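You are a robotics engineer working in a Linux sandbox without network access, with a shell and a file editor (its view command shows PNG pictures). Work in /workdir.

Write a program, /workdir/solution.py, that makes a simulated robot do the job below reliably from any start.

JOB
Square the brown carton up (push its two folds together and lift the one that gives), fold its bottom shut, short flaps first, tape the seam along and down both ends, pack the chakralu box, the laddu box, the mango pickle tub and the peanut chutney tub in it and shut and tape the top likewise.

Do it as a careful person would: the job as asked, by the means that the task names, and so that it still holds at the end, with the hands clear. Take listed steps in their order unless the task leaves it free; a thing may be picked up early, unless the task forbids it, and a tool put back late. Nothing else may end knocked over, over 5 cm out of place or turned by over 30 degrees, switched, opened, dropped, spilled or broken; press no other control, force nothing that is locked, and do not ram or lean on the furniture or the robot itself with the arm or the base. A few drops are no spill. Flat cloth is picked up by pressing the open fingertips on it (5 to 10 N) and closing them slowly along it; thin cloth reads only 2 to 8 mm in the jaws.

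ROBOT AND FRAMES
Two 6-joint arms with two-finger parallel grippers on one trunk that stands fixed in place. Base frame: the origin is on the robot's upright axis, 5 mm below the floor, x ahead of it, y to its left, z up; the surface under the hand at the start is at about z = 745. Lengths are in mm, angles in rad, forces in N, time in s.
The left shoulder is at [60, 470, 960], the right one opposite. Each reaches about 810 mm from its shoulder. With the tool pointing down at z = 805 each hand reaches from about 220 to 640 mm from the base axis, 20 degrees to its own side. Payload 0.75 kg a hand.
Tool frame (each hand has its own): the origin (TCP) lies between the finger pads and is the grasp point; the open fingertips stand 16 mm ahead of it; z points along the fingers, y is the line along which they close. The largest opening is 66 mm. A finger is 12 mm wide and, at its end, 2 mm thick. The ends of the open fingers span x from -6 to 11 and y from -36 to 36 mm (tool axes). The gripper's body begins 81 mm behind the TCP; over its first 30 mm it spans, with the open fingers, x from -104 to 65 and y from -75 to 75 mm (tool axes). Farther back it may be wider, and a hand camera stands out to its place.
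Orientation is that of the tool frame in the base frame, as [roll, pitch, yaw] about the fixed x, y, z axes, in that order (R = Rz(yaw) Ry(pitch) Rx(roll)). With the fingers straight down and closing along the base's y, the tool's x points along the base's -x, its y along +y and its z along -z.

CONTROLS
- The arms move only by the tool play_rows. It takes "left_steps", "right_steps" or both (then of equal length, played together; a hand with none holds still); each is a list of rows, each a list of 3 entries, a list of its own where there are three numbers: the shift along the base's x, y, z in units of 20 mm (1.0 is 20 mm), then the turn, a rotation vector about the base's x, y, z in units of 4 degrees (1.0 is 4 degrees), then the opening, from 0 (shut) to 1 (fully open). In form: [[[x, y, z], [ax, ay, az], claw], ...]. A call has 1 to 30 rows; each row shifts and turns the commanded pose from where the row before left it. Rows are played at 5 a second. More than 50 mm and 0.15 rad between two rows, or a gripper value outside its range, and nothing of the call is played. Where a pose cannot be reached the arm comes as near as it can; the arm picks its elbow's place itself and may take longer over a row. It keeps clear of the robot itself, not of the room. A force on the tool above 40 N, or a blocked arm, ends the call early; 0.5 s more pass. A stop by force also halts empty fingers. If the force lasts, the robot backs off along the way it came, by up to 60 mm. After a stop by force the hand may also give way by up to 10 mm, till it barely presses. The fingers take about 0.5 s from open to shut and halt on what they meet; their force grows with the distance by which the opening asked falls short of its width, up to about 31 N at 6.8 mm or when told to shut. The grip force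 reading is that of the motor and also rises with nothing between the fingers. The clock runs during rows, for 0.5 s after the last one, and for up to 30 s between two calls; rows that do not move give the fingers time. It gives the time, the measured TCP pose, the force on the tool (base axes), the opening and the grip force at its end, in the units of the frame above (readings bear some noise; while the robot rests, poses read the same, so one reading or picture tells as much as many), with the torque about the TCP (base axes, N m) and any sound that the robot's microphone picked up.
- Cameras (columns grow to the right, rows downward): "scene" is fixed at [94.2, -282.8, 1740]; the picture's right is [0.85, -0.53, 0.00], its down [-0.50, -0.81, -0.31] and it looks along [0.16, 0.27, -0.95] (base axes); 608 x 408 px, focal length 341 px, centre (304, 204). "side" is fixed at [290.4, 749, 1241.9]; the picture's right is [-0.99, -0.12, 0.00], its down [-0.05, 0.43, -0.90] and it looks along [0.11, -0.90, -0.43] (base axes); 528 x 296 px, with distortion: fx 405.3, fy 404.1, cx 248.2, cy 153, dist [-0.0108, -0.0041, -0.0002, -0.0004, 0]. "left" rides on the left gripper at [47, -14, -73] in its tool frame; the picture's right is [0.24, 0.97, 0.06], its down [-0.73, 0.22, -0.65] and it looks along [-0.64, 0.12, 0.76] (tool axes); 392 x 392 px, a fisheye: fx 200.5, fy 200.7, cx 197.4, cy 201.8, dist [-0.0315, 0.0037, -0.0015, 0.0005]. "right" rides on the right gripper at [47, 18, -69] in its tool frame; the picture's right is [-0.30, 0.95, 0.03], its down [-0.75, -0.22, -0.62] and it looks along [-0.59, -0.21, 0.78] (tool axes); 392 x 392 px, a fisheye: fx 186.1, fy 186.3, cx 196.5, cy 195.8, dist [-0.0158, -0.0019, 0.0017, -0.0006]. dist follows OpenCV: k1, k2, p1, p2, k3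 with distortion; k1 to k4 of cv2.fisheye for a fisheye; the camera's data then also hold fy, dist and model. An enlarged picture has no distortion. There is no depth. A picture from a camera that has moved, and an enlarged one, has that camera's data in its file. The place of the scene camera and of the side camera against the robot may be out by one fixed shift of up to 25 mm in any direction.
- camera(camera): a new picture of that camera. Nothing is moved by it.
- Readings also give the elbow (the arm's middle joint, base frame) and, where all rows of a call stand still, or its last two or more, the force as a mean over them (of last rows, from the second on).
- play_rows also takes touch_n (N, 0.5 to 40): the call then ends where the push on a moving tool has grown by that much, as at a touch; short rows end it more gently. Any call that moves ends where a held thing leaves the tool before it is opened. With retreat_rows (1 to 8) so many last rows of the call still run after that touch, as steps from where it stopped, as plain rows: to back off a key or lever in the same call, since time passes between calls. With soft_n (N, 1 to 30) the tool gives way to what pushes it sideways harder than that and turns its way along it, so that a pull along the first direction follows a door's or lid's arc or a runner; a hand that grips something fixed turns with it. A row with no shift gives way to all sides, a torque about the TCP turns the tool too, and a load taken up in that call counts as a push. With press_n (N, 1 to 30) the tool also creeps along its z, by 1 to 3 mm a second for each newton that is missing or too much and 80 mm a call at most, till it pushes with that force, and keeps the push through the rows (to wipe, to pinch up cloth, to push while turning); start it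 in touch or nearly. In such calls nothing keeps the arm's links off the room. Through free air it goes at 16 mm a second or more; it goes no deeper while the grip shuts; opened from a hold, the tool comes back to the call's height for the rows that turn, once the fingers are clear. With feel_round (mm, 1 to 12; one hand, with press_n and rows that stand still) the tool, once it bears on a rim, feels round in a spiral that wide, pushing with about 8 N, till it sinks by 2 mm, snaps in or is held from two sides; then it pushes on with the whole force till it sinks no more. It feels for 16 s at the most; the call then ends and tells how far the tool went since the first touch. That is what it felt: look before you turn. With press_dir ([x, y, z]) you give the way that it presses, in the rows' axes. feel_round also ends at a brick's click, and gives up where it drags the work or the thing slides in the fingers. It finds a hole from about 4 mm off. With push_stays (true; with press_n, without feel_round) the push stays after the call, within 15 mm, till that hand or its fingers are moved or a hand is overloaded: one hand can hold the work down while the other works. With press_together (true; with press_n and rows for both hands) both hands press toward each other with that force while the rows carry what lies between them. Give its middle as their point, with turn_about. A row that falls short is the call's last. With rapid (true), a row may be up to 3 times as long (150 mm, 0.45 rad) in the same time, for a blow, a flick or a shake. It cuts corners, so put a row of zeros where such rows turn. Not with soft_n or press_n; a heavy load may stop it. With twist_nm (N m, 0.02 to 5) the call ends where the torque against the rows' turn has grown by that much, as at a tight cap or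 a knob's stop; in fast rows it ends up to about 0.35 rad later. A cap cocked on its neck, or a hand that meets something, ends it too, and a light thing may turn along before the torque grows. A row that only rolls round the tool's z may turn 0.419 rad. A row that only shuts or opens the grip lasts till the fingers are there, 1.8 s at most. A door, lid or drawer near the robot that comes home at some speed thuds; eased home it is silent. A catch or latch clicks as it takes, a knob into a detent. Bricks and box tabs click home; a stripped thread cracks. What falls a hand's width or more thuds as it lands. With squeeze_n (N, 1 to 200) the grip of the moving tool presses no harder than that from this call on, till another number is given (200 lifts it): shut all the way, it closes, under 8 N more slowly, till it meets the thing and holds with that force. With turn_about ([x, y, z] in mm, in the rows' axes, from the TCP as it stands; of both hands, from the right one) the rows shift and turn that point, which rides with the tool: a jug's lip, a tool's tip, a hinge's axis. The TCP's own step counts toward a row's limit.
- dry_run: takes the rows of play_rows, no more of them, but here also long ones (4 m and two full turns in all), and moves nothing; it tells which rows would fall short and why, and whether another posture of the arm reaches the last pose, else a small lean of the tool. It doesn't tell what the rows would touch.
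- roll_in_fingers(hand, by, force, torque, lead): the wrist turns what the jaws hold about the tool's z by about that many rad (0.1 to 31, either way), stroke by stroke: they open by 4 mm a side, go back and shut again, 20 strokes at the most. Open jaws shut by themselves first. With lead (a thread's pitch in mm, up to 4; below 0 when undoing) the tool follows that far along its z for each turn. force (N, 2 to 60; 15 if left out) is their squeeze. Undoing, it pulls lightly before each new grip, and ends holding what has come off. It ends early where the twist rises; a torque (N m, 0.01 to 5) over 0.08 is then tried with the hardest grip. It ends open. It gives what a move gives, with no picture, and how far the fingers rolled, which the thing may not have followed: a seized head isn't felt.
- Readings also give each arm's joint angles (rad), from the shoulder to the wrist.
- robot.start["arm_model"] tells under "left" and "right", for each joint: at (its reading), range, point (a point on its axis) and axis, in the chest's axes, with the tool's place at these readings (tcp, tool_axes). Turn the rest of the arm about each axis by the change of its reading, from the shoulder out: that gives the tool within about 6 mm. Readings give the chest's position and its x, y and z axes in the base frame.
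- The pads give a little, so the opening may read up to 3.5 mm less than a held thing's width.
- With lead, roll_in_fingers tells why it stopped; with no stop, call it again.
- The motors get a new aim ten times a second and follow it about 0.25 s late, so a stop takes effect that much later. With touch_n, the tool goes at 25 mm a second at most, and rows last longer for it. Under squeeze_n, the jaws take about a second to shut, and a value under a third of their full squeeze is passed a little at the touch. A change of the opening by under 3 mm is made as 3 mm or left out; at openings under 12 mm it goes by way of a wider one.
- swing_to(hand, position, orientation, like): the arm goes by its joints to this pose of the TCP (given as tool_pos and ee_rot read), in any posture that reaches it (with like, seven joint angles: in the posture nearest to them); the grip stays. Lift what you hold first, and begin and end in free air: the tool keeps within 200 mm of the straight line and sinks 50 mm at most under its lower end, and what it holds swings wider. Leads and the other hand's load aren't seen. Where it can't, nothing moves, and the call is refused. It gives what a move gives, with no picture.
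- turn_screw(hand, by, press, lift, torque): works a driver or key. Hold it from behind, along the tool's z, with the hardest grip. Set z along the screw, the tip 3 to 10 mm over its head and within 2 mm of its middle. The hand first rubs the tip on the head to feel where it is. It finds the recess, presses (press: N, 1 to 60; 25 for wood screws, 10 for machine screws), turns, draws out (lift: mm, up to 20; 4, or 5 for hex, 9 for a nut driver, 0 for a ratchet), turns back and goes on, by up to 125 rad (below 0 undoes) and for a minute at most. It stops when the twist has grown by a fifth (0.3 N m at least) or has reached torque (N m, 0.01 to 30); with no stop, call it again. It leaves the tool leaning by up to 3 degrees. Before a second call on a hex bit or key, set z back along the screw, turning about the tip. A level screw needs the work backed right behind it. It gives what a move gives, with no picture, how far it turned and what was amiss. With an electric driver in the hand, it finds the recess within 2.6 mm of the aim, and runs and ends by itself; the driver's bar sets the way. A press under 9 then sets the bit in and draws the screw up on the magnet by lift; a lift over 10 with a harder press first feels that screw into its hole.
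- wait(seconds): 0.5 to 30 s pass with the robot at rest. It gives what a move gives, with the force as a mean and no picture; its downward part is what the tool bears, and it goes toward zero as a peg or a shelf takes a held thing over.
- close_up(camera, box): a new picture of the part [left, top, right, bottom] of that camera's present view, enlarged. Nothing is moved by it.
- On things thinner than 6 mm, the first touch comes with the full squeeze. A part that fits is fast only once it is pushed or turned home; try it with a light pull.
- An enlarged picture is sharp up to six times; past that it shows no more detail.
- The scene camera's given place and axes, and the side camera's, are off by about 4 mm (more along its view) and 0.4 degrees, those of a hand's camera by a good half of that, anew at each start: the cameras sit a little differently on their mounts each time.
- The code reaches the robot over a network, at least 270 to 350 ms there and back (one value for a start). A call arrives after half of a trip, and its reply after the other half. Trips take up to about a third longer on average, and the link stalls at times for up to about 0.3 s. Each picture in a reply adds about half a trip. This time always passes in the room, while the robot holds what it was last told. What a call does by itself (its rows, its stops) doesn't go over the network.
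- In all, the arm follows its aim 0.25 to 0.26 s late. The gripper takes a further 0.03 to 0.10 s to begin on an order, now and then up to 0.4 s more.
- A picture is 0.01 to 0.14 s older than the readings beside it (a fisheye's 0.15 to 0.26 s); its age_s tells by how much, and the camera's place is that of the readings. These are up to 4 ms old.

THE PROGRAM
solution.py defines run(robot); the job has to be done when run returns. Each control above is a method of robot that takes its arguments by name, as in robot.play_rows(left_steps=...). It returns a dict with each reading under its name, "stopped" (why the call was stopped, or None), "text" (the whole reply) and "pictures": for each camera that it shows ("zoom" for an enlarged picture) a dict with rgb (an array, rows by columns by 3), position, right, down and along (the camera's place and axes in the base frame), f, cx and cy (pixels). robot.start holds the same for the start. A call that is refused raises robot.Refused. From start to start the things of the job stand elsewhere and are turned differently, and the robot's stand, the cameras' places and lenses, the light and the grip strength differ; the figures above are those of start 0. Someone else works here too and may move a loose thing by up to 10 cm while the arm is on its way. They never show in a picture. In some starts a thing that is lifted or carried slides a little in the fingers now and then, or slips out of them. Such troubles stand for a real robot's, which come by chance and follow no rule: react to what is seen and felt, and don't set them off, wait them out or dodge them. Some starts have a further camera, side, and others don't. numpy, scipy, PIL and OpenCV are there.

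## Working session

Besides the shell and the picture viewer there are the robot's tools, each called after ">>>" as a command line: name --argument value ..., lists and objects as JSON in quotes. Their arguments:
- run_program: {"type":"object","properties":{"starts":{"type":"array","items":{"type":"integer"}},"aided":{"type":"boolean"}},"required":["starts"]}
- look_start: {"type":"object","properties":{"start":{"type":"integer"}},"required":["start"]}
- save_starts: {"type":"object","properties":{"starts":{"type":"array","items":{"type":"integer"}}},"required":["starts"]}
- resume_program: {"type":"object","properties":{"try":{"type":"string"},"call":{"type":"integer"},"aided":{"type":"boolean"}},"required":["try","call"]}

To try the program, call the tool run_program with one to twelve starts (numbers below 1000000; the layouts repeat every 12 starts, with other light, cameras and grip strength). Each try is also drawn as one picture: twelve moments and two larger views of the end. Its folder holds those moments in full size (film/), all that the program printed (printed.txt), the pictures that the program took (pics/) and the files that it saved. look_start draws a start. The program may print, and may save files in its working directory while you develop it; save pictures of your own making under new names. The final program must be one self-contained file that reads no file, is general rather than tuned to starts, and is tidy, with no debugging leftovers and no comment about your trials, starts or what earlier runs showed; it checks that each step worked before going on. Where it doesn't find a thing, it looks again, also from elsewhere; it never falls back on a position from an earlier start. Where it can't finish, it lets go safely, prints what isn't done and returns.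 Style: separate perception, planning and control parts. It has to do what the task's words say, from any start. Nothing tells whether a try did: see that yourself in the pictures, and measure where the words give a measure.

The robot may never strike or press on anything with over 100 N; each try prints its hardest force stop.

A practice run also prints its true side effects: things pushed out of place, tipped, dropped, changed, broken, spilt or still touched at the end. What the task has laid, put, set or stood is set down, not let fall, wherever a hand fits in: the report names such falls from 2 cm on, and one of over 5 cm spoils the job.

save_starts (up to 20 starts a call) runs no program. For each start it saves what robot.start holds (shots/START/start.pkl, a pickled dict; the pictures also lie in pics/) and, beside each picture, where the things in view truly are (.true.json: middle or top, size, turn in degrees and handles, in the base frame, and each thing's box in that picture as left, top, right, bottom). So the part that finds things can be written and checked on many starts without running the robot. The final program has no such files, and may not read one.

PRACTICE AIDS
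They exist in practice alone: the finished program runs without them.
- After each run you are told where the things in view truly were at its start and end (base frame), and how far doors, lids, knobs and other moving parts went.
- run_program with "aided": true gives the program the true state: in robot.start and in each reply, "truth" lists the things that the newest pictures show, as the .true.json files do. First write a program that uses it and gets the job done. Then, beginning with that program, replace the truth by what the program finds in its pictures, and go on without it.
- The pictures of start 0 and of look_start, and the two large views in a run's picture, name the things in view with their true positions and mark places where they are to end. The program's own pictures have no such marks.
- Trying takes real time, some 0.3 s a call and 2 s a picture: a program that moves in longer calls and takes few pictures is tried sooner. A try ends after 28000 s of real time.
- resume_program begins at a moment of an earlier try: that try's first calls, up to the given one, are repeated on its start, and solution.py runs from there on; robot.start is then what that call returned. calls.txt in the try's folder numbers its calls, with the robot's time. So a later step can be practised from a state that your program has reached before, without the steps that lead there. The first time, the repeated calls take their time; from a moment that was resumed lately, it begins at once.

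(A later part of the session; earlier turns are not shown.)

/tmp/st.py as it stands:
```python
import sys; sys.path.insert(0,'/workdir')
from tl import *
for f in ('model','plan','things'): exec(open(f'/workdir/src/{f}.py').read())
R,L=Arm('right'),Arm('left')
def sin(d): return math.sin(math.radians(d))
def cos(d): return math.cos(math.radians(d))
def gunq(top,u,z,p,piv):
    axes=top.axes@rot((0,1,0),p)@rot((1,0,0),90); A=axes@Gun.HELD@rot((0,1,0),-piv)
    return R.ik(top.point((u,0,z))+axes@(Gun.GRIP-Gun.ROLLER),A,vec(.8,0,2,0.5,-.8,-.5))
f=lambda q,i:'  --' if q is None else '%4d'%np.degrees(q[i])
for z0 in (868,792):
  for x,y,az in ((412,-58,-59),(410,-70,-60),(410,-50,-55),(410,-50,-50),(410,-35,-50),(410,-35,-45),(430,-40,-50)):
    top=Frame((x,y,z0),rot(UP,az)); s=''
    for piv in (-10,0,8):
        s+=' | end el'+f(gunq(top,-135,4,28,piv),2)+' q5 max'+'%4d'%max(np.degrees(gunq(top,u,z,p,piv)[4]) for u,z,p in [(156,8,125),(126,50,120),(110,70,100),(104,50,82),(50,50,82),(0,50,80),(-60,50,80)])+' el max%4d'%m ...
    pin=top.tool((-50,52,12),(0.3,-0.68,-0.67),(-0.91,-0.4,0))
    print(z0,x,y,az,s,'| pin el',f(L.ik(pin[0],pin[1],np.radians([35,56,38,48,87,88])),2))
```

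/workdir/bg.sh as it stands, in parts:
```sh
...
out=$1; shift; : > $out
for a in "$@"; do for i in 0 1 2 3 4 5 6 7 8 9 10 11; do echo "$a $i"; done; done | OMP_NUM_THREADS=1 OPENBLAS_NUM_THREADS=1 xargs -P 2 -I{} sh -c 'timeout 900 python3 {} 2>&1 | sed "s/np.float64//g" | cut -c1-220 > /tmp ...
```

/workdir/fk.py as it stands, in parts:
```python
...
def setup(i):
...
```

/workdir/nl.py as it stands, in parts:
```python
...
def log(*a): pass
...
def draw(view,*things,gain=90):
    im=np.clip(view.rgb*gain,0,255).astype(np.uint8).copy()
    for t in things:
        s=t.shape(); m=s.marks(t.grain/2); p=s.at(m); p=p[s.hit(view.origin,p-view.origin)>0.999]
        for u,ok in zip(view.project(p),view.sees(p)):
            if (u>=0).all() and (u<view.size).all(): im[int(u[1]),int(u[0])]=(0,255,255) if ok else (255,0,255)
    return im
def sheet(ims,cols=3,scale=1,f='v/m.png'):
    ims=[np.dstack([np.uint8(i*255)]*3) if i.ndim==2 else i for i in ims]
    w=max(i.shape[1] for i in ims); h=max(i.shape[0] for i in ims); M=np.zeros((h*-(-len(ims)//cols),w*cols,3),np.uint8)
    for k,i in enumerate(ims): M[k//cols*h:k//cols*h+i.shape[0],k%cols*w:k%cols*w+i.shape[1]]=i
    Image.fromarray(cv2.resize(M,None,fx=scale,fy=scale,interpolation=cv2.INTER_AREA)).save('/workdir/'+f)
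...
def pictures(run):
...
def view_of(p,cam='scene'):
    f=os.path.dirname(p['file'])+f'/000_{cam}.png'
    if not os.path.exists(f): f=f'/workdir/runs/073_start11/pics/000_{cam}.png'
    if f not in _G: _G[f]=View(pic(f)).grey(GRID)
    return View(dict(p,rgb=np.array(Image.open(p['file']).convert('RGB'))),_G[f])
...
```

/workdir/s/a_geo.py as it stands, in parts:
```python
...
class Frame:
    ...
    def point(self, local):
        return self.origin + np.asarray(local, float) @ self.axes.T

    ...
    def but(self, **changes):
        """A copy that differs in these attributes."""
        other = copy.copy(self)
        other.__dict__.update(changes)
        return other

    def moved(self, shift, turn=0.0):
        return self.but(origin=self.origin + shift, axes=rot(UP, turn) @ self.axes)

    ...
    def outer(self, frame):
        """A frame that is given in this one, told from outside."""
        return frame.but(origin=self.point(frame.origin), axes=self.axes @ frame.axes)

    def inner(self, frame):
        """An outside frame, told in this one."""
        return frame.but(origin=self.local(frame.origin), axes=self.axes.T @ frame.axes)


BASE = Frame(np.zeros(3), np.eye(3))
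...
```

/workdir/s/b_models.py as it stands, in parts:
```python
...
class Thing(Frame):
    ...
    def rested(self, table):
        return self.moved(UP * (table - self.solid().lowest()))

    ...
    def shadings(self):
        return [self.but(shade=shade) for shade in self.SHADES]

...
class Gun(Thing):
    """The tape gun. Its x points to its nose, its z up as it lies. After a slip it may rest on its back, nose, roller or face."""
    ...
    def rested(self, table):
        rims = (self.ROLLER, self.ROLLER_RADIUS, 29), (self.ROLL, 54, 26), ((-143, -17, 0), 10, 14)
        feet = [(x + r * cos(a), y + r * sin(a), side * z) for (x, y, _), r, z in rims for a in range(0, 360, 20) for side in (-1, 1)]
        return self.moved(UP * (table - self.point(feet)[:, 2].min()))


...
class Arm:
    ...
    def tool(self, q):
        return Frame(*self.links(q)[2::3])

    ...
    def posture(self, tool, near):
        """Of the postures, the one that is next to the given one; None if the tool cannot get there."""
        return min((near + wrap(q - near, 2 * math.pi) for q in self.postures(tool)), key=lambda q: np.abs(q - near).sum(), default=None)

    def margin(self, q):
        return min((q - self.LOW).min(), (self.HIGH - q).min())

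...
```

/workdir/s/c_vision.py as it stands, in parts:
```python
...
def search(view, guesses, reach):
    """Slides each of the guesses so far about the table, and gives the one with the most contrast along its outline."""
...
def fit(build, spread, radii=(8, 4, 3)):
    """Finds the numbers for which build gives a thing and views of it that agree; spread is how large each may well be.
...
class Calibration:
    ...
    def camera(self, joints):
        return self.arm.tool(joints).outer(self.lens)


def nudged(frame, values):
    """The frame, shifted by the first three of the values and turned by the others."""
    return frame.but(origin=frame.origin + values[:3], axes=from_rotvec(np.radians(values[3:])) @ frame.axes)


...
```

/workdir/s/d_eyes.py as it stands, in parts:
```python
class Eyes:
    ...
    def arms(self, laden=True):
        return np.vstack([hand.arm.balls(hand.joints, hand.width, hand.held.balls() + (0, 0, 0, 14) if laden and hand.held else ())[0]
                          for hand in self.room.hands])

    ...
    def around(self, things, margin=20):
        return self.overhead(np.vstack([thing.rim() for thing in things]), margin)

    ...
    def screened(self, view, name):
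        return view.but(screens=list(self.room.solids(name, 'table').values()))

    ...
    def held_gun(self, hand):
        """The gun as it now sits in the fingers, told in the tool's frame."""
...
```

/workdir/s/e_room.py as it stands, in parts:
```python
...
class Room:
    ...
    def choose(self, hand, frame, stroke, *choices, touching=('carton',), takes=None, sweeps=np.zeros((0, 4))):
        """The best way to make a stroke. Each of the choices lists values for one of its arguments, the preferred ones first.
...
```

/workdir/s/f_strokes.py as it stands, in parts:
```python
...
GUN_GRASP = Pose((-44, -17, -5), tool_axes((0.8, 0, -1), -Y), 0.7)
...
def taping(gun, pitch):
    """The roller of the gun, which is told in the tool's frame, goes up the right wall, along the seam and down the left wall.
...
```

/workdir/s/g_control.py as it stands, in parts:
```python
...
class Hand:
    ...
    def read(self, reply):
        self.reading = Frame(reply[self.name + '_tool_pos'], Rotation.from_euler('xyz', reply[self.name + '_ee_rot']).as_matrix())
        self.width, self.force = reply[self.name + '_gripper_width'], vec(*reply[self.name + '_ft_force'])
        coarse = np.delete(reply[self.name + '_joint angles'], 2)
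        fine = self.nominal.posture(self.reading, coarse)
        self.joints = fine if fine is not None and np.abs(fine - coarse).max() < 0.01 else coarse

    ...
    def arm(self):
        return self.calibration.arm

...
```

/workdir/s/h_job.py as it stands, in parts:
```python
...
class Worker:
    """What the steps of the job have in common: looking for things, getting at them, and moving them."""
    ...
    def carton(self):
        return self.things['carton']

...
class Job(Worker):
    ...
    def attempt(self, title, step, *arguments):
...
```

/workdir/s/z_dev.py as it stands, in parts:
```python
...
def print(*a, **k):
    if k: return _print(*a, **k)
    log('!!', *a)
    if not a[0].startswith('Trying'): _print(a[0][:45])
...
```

```bash
cd /workdir && grep -h "held gun" runs/103_*/log.txt runs/097_*/log.txt | sed 's/.*held gun//; s/\[\[.*//' | tr -d '[]' | python3 -c "
import sys,numpy as np
a=np.array([l.split() for l in sys.stdin],float); np.set_printoptions(precision=1,suppress=True); print(len(a)); print(np.percentile(a,[0,10,50,90,100],axis=0))"; grep -h "roller err" runs/103_*/log.txt runs/097_*/log.txt | sed 's/.*err//' | tr -d '[]' | python3 -c "
import sys,numpy as np
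a=np.array([l.split() for l in sys.stdin],float); np.set_printoptions(precision=1,suppress=True); print(len(a)); print(np.percentile(a,[0,10,50,90,100],axis=0))"
cat > t56.py <<'P'
# feasibility of the top's taping stroke against the carton's place and the gun's pivot
from fk import *
for i in map(int,sys.argv[1:]):
    r,job=setup(i); job.TRIES=1
    while not job.todo[0][0].startswith('tape the top'): assert job.attempt(*job.todo[0]); job.todo.pop(0)
    def hg(h):
        c=job.carton; g=h.held
        def t(dx=0,dy=0,yaw=0,piv=0,tw=0):
            job.things['carton']=c.moved((dx,dy,0),yaw); h.held=nudged(BASE,np.r_[0,0,0,0,piv,tw]).outer(g)
            try: w=job.room.choose(h,job.carton,taping,[h.held],range(12,31,3)); p=w.phases['left end'][0].outer(h.held); s='%s e%.2f p%.0f'%(w.why,w.ease,math.degrees(math.asin(-p.axes[2,0])))
            except NoRoom as e: s='NO '+str(e)[46:]
            return s
        print('layout',i,'table',job.room.table)
        for k in [{}]+[{n:s*v} for n,v in(('dx',10),('dy',10),('yaw',3),('piv',5),('piv',10),('piv',16)) for s in(1,-1)]: print('  ',k,t(**k))
        raise SystemExit
    job.eyes.held_gun=hg
    try: job.attempt(*job.todo[0])
    except SystemExit: pass
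P
(python3 t56.py 8 > /tmp/a.txt 2>&1 & python3 t56.py 10 > /tmp/b.txt 2>&1; wait); cat /tmp/a.txt /tmp/b.txt | sed 's/np.float64//g'
```

```text
44
[[ -4.8  -0.7  -0.8  -1.  -17.8  -0.5]
 [ -3.   -0.4   0.   -0.6  -3.7  -0.3]
 [ -0.5   0.    1.2  -0.2  -0.9   0.1]
 [  1.8   0.5   2.8   0.1   1.4   0.4]
 [  6.    1.    9.1   0.8   2.1   0.9]]
44
[[ -5.4 -12.6  -3.2]
 [ -4.5  -7.9  -1. ]
 [ -1.    0.2   1.1]
 [  1.7   6.    2.4]
 [  3.4  13.3   3.3]]
layout 8 table 731.1141744995397
   {} {} e0.31 p27
   {'dx': 10} {} e0.31 p27
   {'dx': -10} {} e0.31 p27
   {'dy': 10} {} e0.31 p27
   {'dy': -10} {} e0.31 p27
   {'yaw': 3} {} e0.31 p27
   {'yaw': -3} {} e0.31 p27
   {'piv': 5} {} e0.17 p30
   {'piv': -5} {} e0.35 p27
   {'piv': 10} NO []
   {'piv': -10} {} e0.29 p27
   {'piv': 16} {} e0.14 p30
   {'piv': -16} {} e0.21 p27
layout 10 table 737.5627684516146
   {} {} e0.33 p27
   {'dx': 10} {} e0.34 p27
   {'dx': -10} {} e0.33 p27
   {'dy': 10} {} e0.34 p27
   {'dy': -10} {} e0.33 p27
   {'yaw': 3} {} e0.33 p27
   {'yaw': -3} {} e0.33 p27
   {'piv': 5} {} e0.20 p27
   {'piv': -5} {} e0.32 p24
   {'piv': 10} NO []
   {'piv': -10} {} e0.25 p24
   {'piv': 16} NO []
   {'piv': -16} {} e0.17 p24
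```

```bash
cd /workdir && cat > t57.py <<'P'
from fk import *
i=10
r,job=setup(i); job.TRIES=1
while not job.todo[0][0].startswith('tape the top'): assert job.attempt(*job.todo[0]); job.todo.pop(0)
def hg(h):
    c=job.carton; g=h.held
    for piv in (0,10):
        held=nudged(BASE,np.r_[0,0,0,0,piv,0]).outer(g); q=h.aim; print('piv',piv)
        for ph,ps in taping(held,27).items():
            for p in ps[::2]+ps[-1:]:
                q2=h.arm.posture(c.outer(p),q)
                if q2 is None: print('   ',ph,None); continue
                q=q2; print('   ',ph,np.degrees(q).round(),'%.2f'%h.arm.margin(q))
    raise SystemExit
job.eyes.held_gun=hg
job.attempt(*job.todo[0])
P
python3 t57.py | uniq | paste - - | cut -c1-150
python3 - <<'P'
import re,glob
for run in sorted(glob.glob('/workdir/runs/097_*')+glob.glob('/workdir/runs/103_*')):
    o=[]; first=False
    for l in open(run+'/log.txt'):
        if 'roller err' in l: o.append('| e%s'%l.split('[')[1].split()[1]); first=True; n=0
        m=re.search(r'press z(\S+) F(\S+).*true \[\s*(\S+)\s+(\S+)\s+(\S+)\].*rips (\d)',l)
        if m and first:
            n+=1
            if int(m[6]): o.append('v%s n%d'%(m[4],n)); first=False
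        m=re.search(r'(first|second) half.*roller \[\s*(\S+)\s+(\S+)',l)
        if m: o.append(m[3])
    print(run[-11:],*o)
P
```

```text
piv 0	    ready [-13.  42.  81.  72.  71. -63.] 0.50
    right end [-12.  41.  85.  75.  70. -65.] 0.50	    right end [-12.  38.  84.  73.  71. -61.] 0.56
    right part [-11.  32.  85.  70.  70. -59.] 0.66	    right part [ 21.  -5. 111.  24.  24. -37.] 1.16
    right part [ 24.  -5. 114.  19.  21. -33.] 1.12	    right part [ 29.  -6. 115.   8.  19. -20.] 1.10
    right part [ 34.  -7. 116.  -5.  19.  -4.] 1.09	    middle part [ 41.  -7. 116. -24.  21.  16.] 1.08
    middle part [ 50.  -6. 115. -38.  25.  34.] 1.10	    left part [ 54.  -5. 114. -42.  28.  40.] 1.12
    left part [ 62.  -2. 110. -48.  34.  51.] 1.18	    corner [ 65.  -0. 108. -50.  37.  53.] 1.22
    corner [ 91.  38.  77. -74.  79.  49.] 0.55	    left end [ 91.  42.  77. -76.  80.  49.] 0.49
    left end [ 91.  44.  78. -77.  80.  52.] 0.45	    left end [ 91.  46.  78. -77.  79.  54.] 0.42
    cut [ 91.  43.  78. -75.  79.  53.] 0.47	    cut [ 76.   5.  90. -50.  57.  46.] 1.13
piv 10	    ready [-13.  39.  90.  85.  66. -74.] 0.54
    right end [-12.  39.  94.  87.  66. -76.] 0.53	    right end [-12.  35.  93.  85.  66. -71.] 0.61
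    right part [-12.  29.  94.  83.  64. -70.] 0.71	    right part [ 20.  -6. 119.  64.  15. -77.] 1.04
    right part [ 22.  -6. 121.  70.  11. -84.] 1.00	    right part [ 27.  -7. 122.  60.   7. -73.] 0.97
    right part [ 33.  -8. 123.  15.   3. -24.] 0.96	    middle part [ 40.  -8. 123. -64.   7.  55.] 0.95
    middle part [ 50.  -7. 122. -75.  15.  71.] 0.97	    left part [ 54.  -6. 121. -76.  19.  74.] 0.99
    left part [ 63.  -3. 118. -76.  27.  78.] 1.05	    corner [ 66.  -2. 116. -75.  30.  77.] 1.08
    corner [ 91.  34.  88. -84.  72.  58.] 0.62	    left end [ 91.  38.  88. -86.  73.  58.] 0.56
    left end [ 91.  40.  88. -87.  73.  61.] 0.51	    left end [ 91.  42.  88. -88.  73.  63.] 0.48
    cut [ 91.  39.  88. -86.  72.  62.] 0.53	    cut [ 76.   2. 100. -64.  48.  59.] 1.18
097_start60 | e-2.3 v-1. n2 -5.5 -4.5 | e0.8 v0. n2 -5.2 -4.1
097_start61 | e0.9 v3. n2 -2. -3.2 | e2.8 v-1. n2 -6.5 -5.1
097_start62 | e0.5 v2. n2 -2.1 0.4 | e0.2 v-1. n2 -6.8 -4.2
097_start63 | e1. v-0. n2 -7.1 -5.9 | e0.3 v0. n2 -5.5 -2.3
097_start64 | e-5.5 v4. n2 -2. 3.7 | e-8.1 v4. n3 1.5 2.9 | e-4.4 v3. n2 -0.3 1.6
097_start65 | e1.8 v2. n16 -12. -14.2 | e-0.5 v-1. n2 -3.9 -0.3 | e-0.8 v0. n2 7.4 0.8
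097_start66
097_start67 | e-2.8 v3. n2 -1.3 1.8 | e-3.3 v1. n2 -0.9 -0.7
097_start68 | e6.1 v-4. n2 -5.4 -7.5 | e5.7 v-3. n2 -6.9 -4.6
097_start69 | e9.2 v-10. n2 -11.3 -9.2 | e13.3 v-9. n2 -14.2 -10.2
097_start70 | e-9.1 v11. n18 1.7 | e-11.8 v10. n2 7.1 8.4 | e-5.8 v8. n2 7.6 8.9
097_start71
103_start72 | e1.8 v-5. n2 -3.4 -1.1 | e0.3 v-3. n2 -4.2 -2.9
103_start73 | e1. v-1. n2 -2.3 -1.9 | e2.9 v-1. n2 -6.1 -2.8
103_start74 | e-4.1 v5. n2 2.1 3.8 | e-0.8 v2. n2 -2.3 1.2
103_start75 | e2.4 v0. n2 -2.4 -0.9
103_start76 | e-3. v7. n2 2.9 2.7 | e-7.3 v7. n2 1.9 2.2
103_start77
103_start78 | e-0. v-1. n2 -4.6 -4.1 | e0.2 v0. n2 -2.6 -1.8
103_start79 | e-4.7 v5. n2 0.6 1.7 | e-2.6 v5. n2 3.5 3.3
103_start80 | e2.4 v-5. n2 -6.3 -7.8 | e6.1 v-9. n2 -9.3 -6.8
103_start81 | e4.6 v-6. n2 -13. -12.9 | e8.9 v-6. n2 -12.8 -9.2
103_start82 | e-12.6 v10. n2 6.3 7.3 | e-9.2 v8. n2 7. 5.2
103_start83 | e4.4 v-1. n2 -6.6 -4.5 | e3.2 v-1. n2 -6. -7.7
```

```bash
cd /workdir && cat >> s/d_eyes.py <<'P'

    def roller_offset(self, hand):
        """How far the scene camera shows the held gun's roller from where the arm's readings put it, if it shows the gun well."""
        gun, best, surest = hand.tool.outer(hand.held), np.zeros(6), 0.5
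        view = self.screened(self.around([gun], 40), 'tape gun').but(balls=self.arms(laden=False))
        for shaded in gun.shadings():
            values, ((found, sought),) = fit(lambda values: (nudged(shaded, values), [view]), (7, 7, 2, 1.5, 1.5, 1.5), (24, 12, 6, 3))
            if found / (sought + 10) > surest:
                best, surest = values, found / (sought + 10)
        return nudged(gun, best).point(Gun.ROLLER) - gun.point(Gun.ROLLER)
P
cat st.py | head -20; cat > t58.py <<'P'
from nl import *
import re,nl
class U(pickle.Unpickler):
    def persistent_load(s,k): return None if k=='robot' else getattr(nl,k,None)
_fit=nl.fit; FF=[]
def fit2(*a):
    r=_fit(*a); FF.append(r[1][0].tolist()); return r
nl.fit=fit2; ims=[]
for run in sorted(glob.glob('runs/097_*')+glob.glob('runs/103_*')):
    L=open(run+'/log.txt').read().split('\n'); P=pictures(run); S=sorted(int(f.split('_')[-1][:-4]) for f in glob.glob(run+'/state_*.pkl'))
    for k,l in enumerate(L):
        if "at ['right end'" not in l: continue
        n=int(l.split()[0][1:]); e=[x for x in L[k:k+8] if 'roller err' in x]
        if not e: continue
        job=U(open(run+'/state_%d.pkl'%max(s for s in S if s<n),'rb')).load()[0]; E=job.eyes; h=job.right
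        _,_,p,last,T=[x for x in P if x[0]<=n and x[1]=='scene'][-1]; _,_,p2,last2,_=[x for x in P if x[0]>n and x[1]=='right'][0]
        job.things.pop('tape gun',None); c=job.things['carton']=job.carton.but(origin=Worker.TAPING.origin,axes=Worker.TAPING.axes).rested(job.room.table)
        for H in job.rig.hands: H.read(last)
        h.held=GUN_GRASP.inner(Gun(BASE.origin,BASE.axes)); cam=h.calibration.camera(h.joints)
        E.from_hand=lambda h:view_of(p2,'right').but(origin=cam.origin,axes=cam.axes); h.held=E.held_gun(h)
        v=nudged(view_of(p),E.offsets); E.around=lambda *a:v; FF.clear(); o=E.roller_offset(h)@c.axes
        print(run[-11:],n,e[0].split('err')[1],-o,FF); ims.append(draw(v,h.tool.outer(h.held).moved(c.axes@o)))
sheet(ims[14:23],3,0.8)
P
python3 t58.py
```

```text
# offline: load the newest state of a run and rebuild the Eyes' views for given calls
from nl import *
import nl, io
class U(pickle.Unpickler):
    def persistent_load(s,k): return None if k=='robot' else getattr(nl,k,None)
def state(run,call=None):
    ns=sorted(int(f.split('_')[-1][:-4]) for f in glob.glob(run+'/state_*.pkl')); n=max(x for x in ns if call is None or x<=call)
    return U(open(f'{run}/state_{n}.pkl','rb')).load()
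def R(n): return glob.glob(f'/workdir/runs/{n}*')[0]
def seen(run,job,call):
    n,cam,p,last,T=next(x for x in pictures(run) if x[0]==call)
    for h in job.rig.hands: h.read(last)
    v=View(dict(p,rgb=np.array(Image.open(p['file']).convert('RGB'))),job.eyes.greys[cam])
    if cam=='scene': return nudged(v,job.eyes.offsets).but(balls=job.eyes.arms()),T
    h=job.rig.hands[cam=='right']; c=h.calibration.camera(h.joints)
    return v.but(origin=c.origin,axes=c.axes,balls=job.eyes.arms()),T
097_start60 321  [-0.8 -2.3  3.3] [14.3  1.3 -0.6] [[25, 25], [14, 23]]
097_start60 723  [0.6 0.8 0.6] [16.   0.4 -1.6] [[26, 31], [25, 33]]
097_start61 358  [-1.3  0.9 -3.2] [16.2  1.7 -2.6] [[37, 37], [25, 34]]
097_start61 742  [-1.7  2.8 -2. ] [18.8  1.  -6.5] [[34, 37], [36, 38]]
097_start62 322  [-1.7  0.5  1.2] [-0. -0. -0.] [[0, 0], [0, 0]]
097_start62 703  [-2.3  0.2  0. ] [13.5 -1.3 -0.3] [[68, 72], [52, 61]]
097_start63 371  [ 0.2  1.  -0.7] [15.3  4.6 -0.9] [[26, 26], [13, 22]]
097_start63 776  [ 0.6  0.3 -0.9] [17.   1.5 -2.7] [[25, 28], [14, 23]]
097_start64 351  [-5.1 -5.5 -0.6] [18.8  1.9  0.9] [[22, 25], [12, 22]]
097_start64 738  [-4.9 -8.1  1.6] [ 5.5  0.1 -3.1] [[27, 34], [19, 28]]
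097_start64 850  [-5.3 -4.4  1.5] [-0. -0. -0.] [[9, 18], [9, 18]]
097_start65 374  [-1.6  1.8 -0.1] [11.6  0.6 -4. ] [[150, 186], [159, 195]]
097_start65 535  [-1.6 -0.5  0.3] [-1.6  0.9  1.8] [[129, 146], [134, 164]]
097_start65 895  [-1.9 -0.8 -1.6] [10.5 -0.8 -0.4] [[65, 67], [62, 66]]
097_start67 325  [ 1.7 -2.8  0.9] [13.8 -1.4  0.8] [[26, 29], [20, 28]]
097_start67 728  [ 0.8 -3.3  1.6] [17.7 -2.8 -3. ] [[31, 32], [24, 33]]
097_start68 340  [-0.4  6.1  1. ] [ 4.2  2.2 -0.5] [[82, 107], [88, 106]]
097_start68 685  [-0.5  5.7  2. ] [-1.7  1.4 -0.6] [[30, 37], [25, 37]]
097_start69 337  [2.1 9.2 2.9] [ 3.9 -0.5 -2.2] [[68, 87], [59, 86]]
097_start69 731  [ 3.4 13.3  0.8] [ 7.5 -0.3 -4.7] [[50, 69], [40, 68]]
097_start70 326  [-4.4 -9.1  2.1] [14.1 -0.2 -2.3] [[56, 79], [46, 76]]
097_start70 423  [ -4.2 -11.8   0.8] [18.2 -2.6  0.3] [[52, 75], [45, 79]]
097_start70 781  [-4.6 -5.8  2.3] [16.1  0.4 -1.8] [[40, 43], [27, 36]]
103_start72 331  [-0.1  1.8  2.1] [15.9  1.3 -0.4] [[40, 46], [29, 48]]
103_start72 700  [0.8 0.3 0.8] [15.7 -0.3  0.3] [[35, 44], [21, 39]]
103_start73 359  [-2.   1.   1.2] [ 4.2  2.6 -3.5] [[111, 135], [107, 123]]
103_start73 727  [-1.1  2.9 -1.1] [16.   0.9 -0. ] [[51, 54], [38, 49]]
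103_start74 319  [-1.6 -4.1  1.4] [ 8.8 -1.6  3.9] [[60, 86], [53, 86]]
103_start74 680  [-1.5 -0.8  0.2] [-0. -0. -0.] [[16, 30], [5, 23]]
103_start75 325  [1.6 2.4 1.2] [13.9  2.1 -0.2] [[33, 34], [32, 34]]
103_start76 339  [-3.8 -3.  -1. ] [13.7  1.4  2.2] [[16, 21], [14, 21]]
103_start76 728  [-3.3 -7.3 -0.5] [17.2 -2.4 -0.9] [[20, 23], [14, 24]]
103_start78 370  [ 1.5 -0.  -0.6] [0.9 4.4 0.6] [[18, 18], [18, 26]]
103_start78 747  [0.4 0.2 1.3] [17.3  2.8 -2.5] [[26, 29], [22, 31]]
103_start79 340  [-0.4 -4.7  1.4] [11.7 -2.4  1.8] [[90, 104], [86, 105]]
103_start79 733  [-0.4 -2.6  1.8] [13.3 -0.3 -0.4] [[24, 29], [21, 29]]
103_start80 354  [-1.3  2.4  2.3] [14.1  0.4 -0.9] [[96, 113], [110, 116]]
103_start80 726  [0.2 6.1 1.5] [15.3  1.6 -1. ] [[105, 120], [79, 103]]
103_start81 348  [ 1.8  4.6 -0.4] [ 1.4 -4.2 -2.8] [[55, 78], [51, 77]]
103_start81 700  [1.6 8.9 2.6] [ 4.4 -2.7  1.7] [[49, 67], [36, 64]]
103_start82 345  [ -4.4 -12.6   2.5] [ 1.8 -0.3  2.1] [[111, 148], [113, 146]]
103_start82 694  [-5.4 -9.2  3. ] [12.7  1.1 -0.2] [[56, 69], [54, 70]]
103_start83 356  [1.5 4.4 1.5] [12.6  1.6 -1. ] [[192, 200], [151, 172]]
103_start83 736  [2.4 3.2 0.5] [13.5 -0.4 -0.7] [[51, 51], [59, 69]]
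```

```bash
cd /workdir && cat b.sh && wc -l s/*.py && grep -n "roller_offset" -r s/ fk.py && diff -r s old/s_106 | head -150
```

```text
#!/bin/bash
# b.sh final | b.sh [STOP [RUN CALL]] : builds solution.py (dev build: logs, stop before the step named STOP or at the first 'fail', resume state)
cd /workdir; python3 - "$@" <<'P'
import sys,glob,base64
a=sys.argv[1:]; s='\n\n'.join(open(f).read() for f in sorted(glob.glob('s/[a-h]_*.py')))
if a[:1]!=['final']:
    s+='\n\n'+open('s/z_dev.py').read()
    if a and a[0]: s+='STOP = %r\n'%a[0]
    if len(a)>1: s+='STATE = %r\n'%base64.b64encode(open(glob.glob(f'runs/{a[1]}*/state_{a[2]}.pkl')[0],'rb').read()).decode()
compile(s,'solution.py','exec'); open('solution.py','w').write(s); print(len(s.split('\n')),'lines')
P
   183 s/a_geo.py
   290 s/b_models.py
   196 s/c_vision.py
   131 s/d_eyes.py
   236 s/e_room.py
   214 s/f_strokes.py
   200 s/g_control.py
   619 s/h_job.py
   156 s/z_dev.py
  2225 total
s/d_eyes.py:123:    def roller_offset(self, hand):
diff -r s/d_eyes.py old/s_106/d_eyes.py
80,82c80,81
<     def flap_angles(self, flaps, expected):
<         """For each of these flaps of the carton, the angle at which its free edges show best.
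<         As a flap's hinge can look just like its edge, an angle near the expected one is preferred."""
---
>     def flap_angles(self, *flaps):
>         """For each of these flaps of the carton, the angle at which its free edges show best."""
95c94
<         return [max(angles, key=lambda angle: shows(flap, angle) + 0.16 * (abs(angle - expected) <= 10)) for flap in flaps]
---
>         return [max(angles, key=lambda angle: shows(flap, angle)) for flap in flaps]
122,131d120
< 
<     def roller_offset(self, hand):
<         """How far the scene camera shows the held gun's roller from where the arm's readings put it, if it shows the gun well."""
<         gun, best, surest = hand.tool.outer(hand.held), np.zeros(6), 0.5
<         view = self.screened(self.around([gun], 40), 'tape gun').but(balls=self.arms(laden=False))
<         for shaded in gun.shadings():
<             values, ((found, sought),) = fit(lambda values: (nudged(shaded, values), [view]), (7, 7, 2, 1.5, 1.5, 1.5), (24, 12, 6, 3))
<             if found / (sought + 10) > surest:
<                 best, surest = values, found / (sought + 10)
<         return nudged(gun, best).point(Gun.ROLLER) - gun.point(Gun.ROLLER)
diff -r s/h_job.py old/s_106/h_job.py
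449c449
<     def check_flaps(self, flaps, expected):
---
>     def check_flaps(self, flaps, expected, least):
454,455c454,455
<         angles = self.eyes.flap_angles(flaps, expected)
<         if min(angles) < expected - 12:
---
>         angles = self.eyes.flap_angles(*flaps)
>         if min(angles) < least:
468c468
<         self.check_flaps([LEFT, RIGHT], 80)
---
>         self.check_flaps([LEFT, RIGHT], 80, least=68)
483c483
<         self.check_flaps([FAR], 52)
---
>         self.check_flaps([FAR], 52, least=40)
497c497
<         self.check_flaps([NEAR], 52)
---
>         self.check_flaps([NEAR], 52, least=38)
```

```bash
cd /workdir && ls runs | tail -30 && ls runs/106_start107 | head -20 && ls runs/106_start107/film
```

```text
104_start71
104_start72
104_start74
104_start75
104_start77
104_start82
105_start84
105_start85
105_start86
105_start87
105_start88
105_start89
105_start90
105_start91
105_start92
105_start93
105_start94
105_start95
106_start101
106_start102
106_start103
106_start104
106_start105
106_start106
106_start107
106_start112
106_start96
106_start97
106_start98
106_start99
calls.txt
film
film.png
pics
printed.txt
solution.py
00_0s.png
01_50s.png
02_103s.png
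03_193s.png
04_319s.png
05_495s.png
06_754s.png
07_934s.png
08_1157s.png
09_1501s.png
10_1852s.png
11_2225s.png
```

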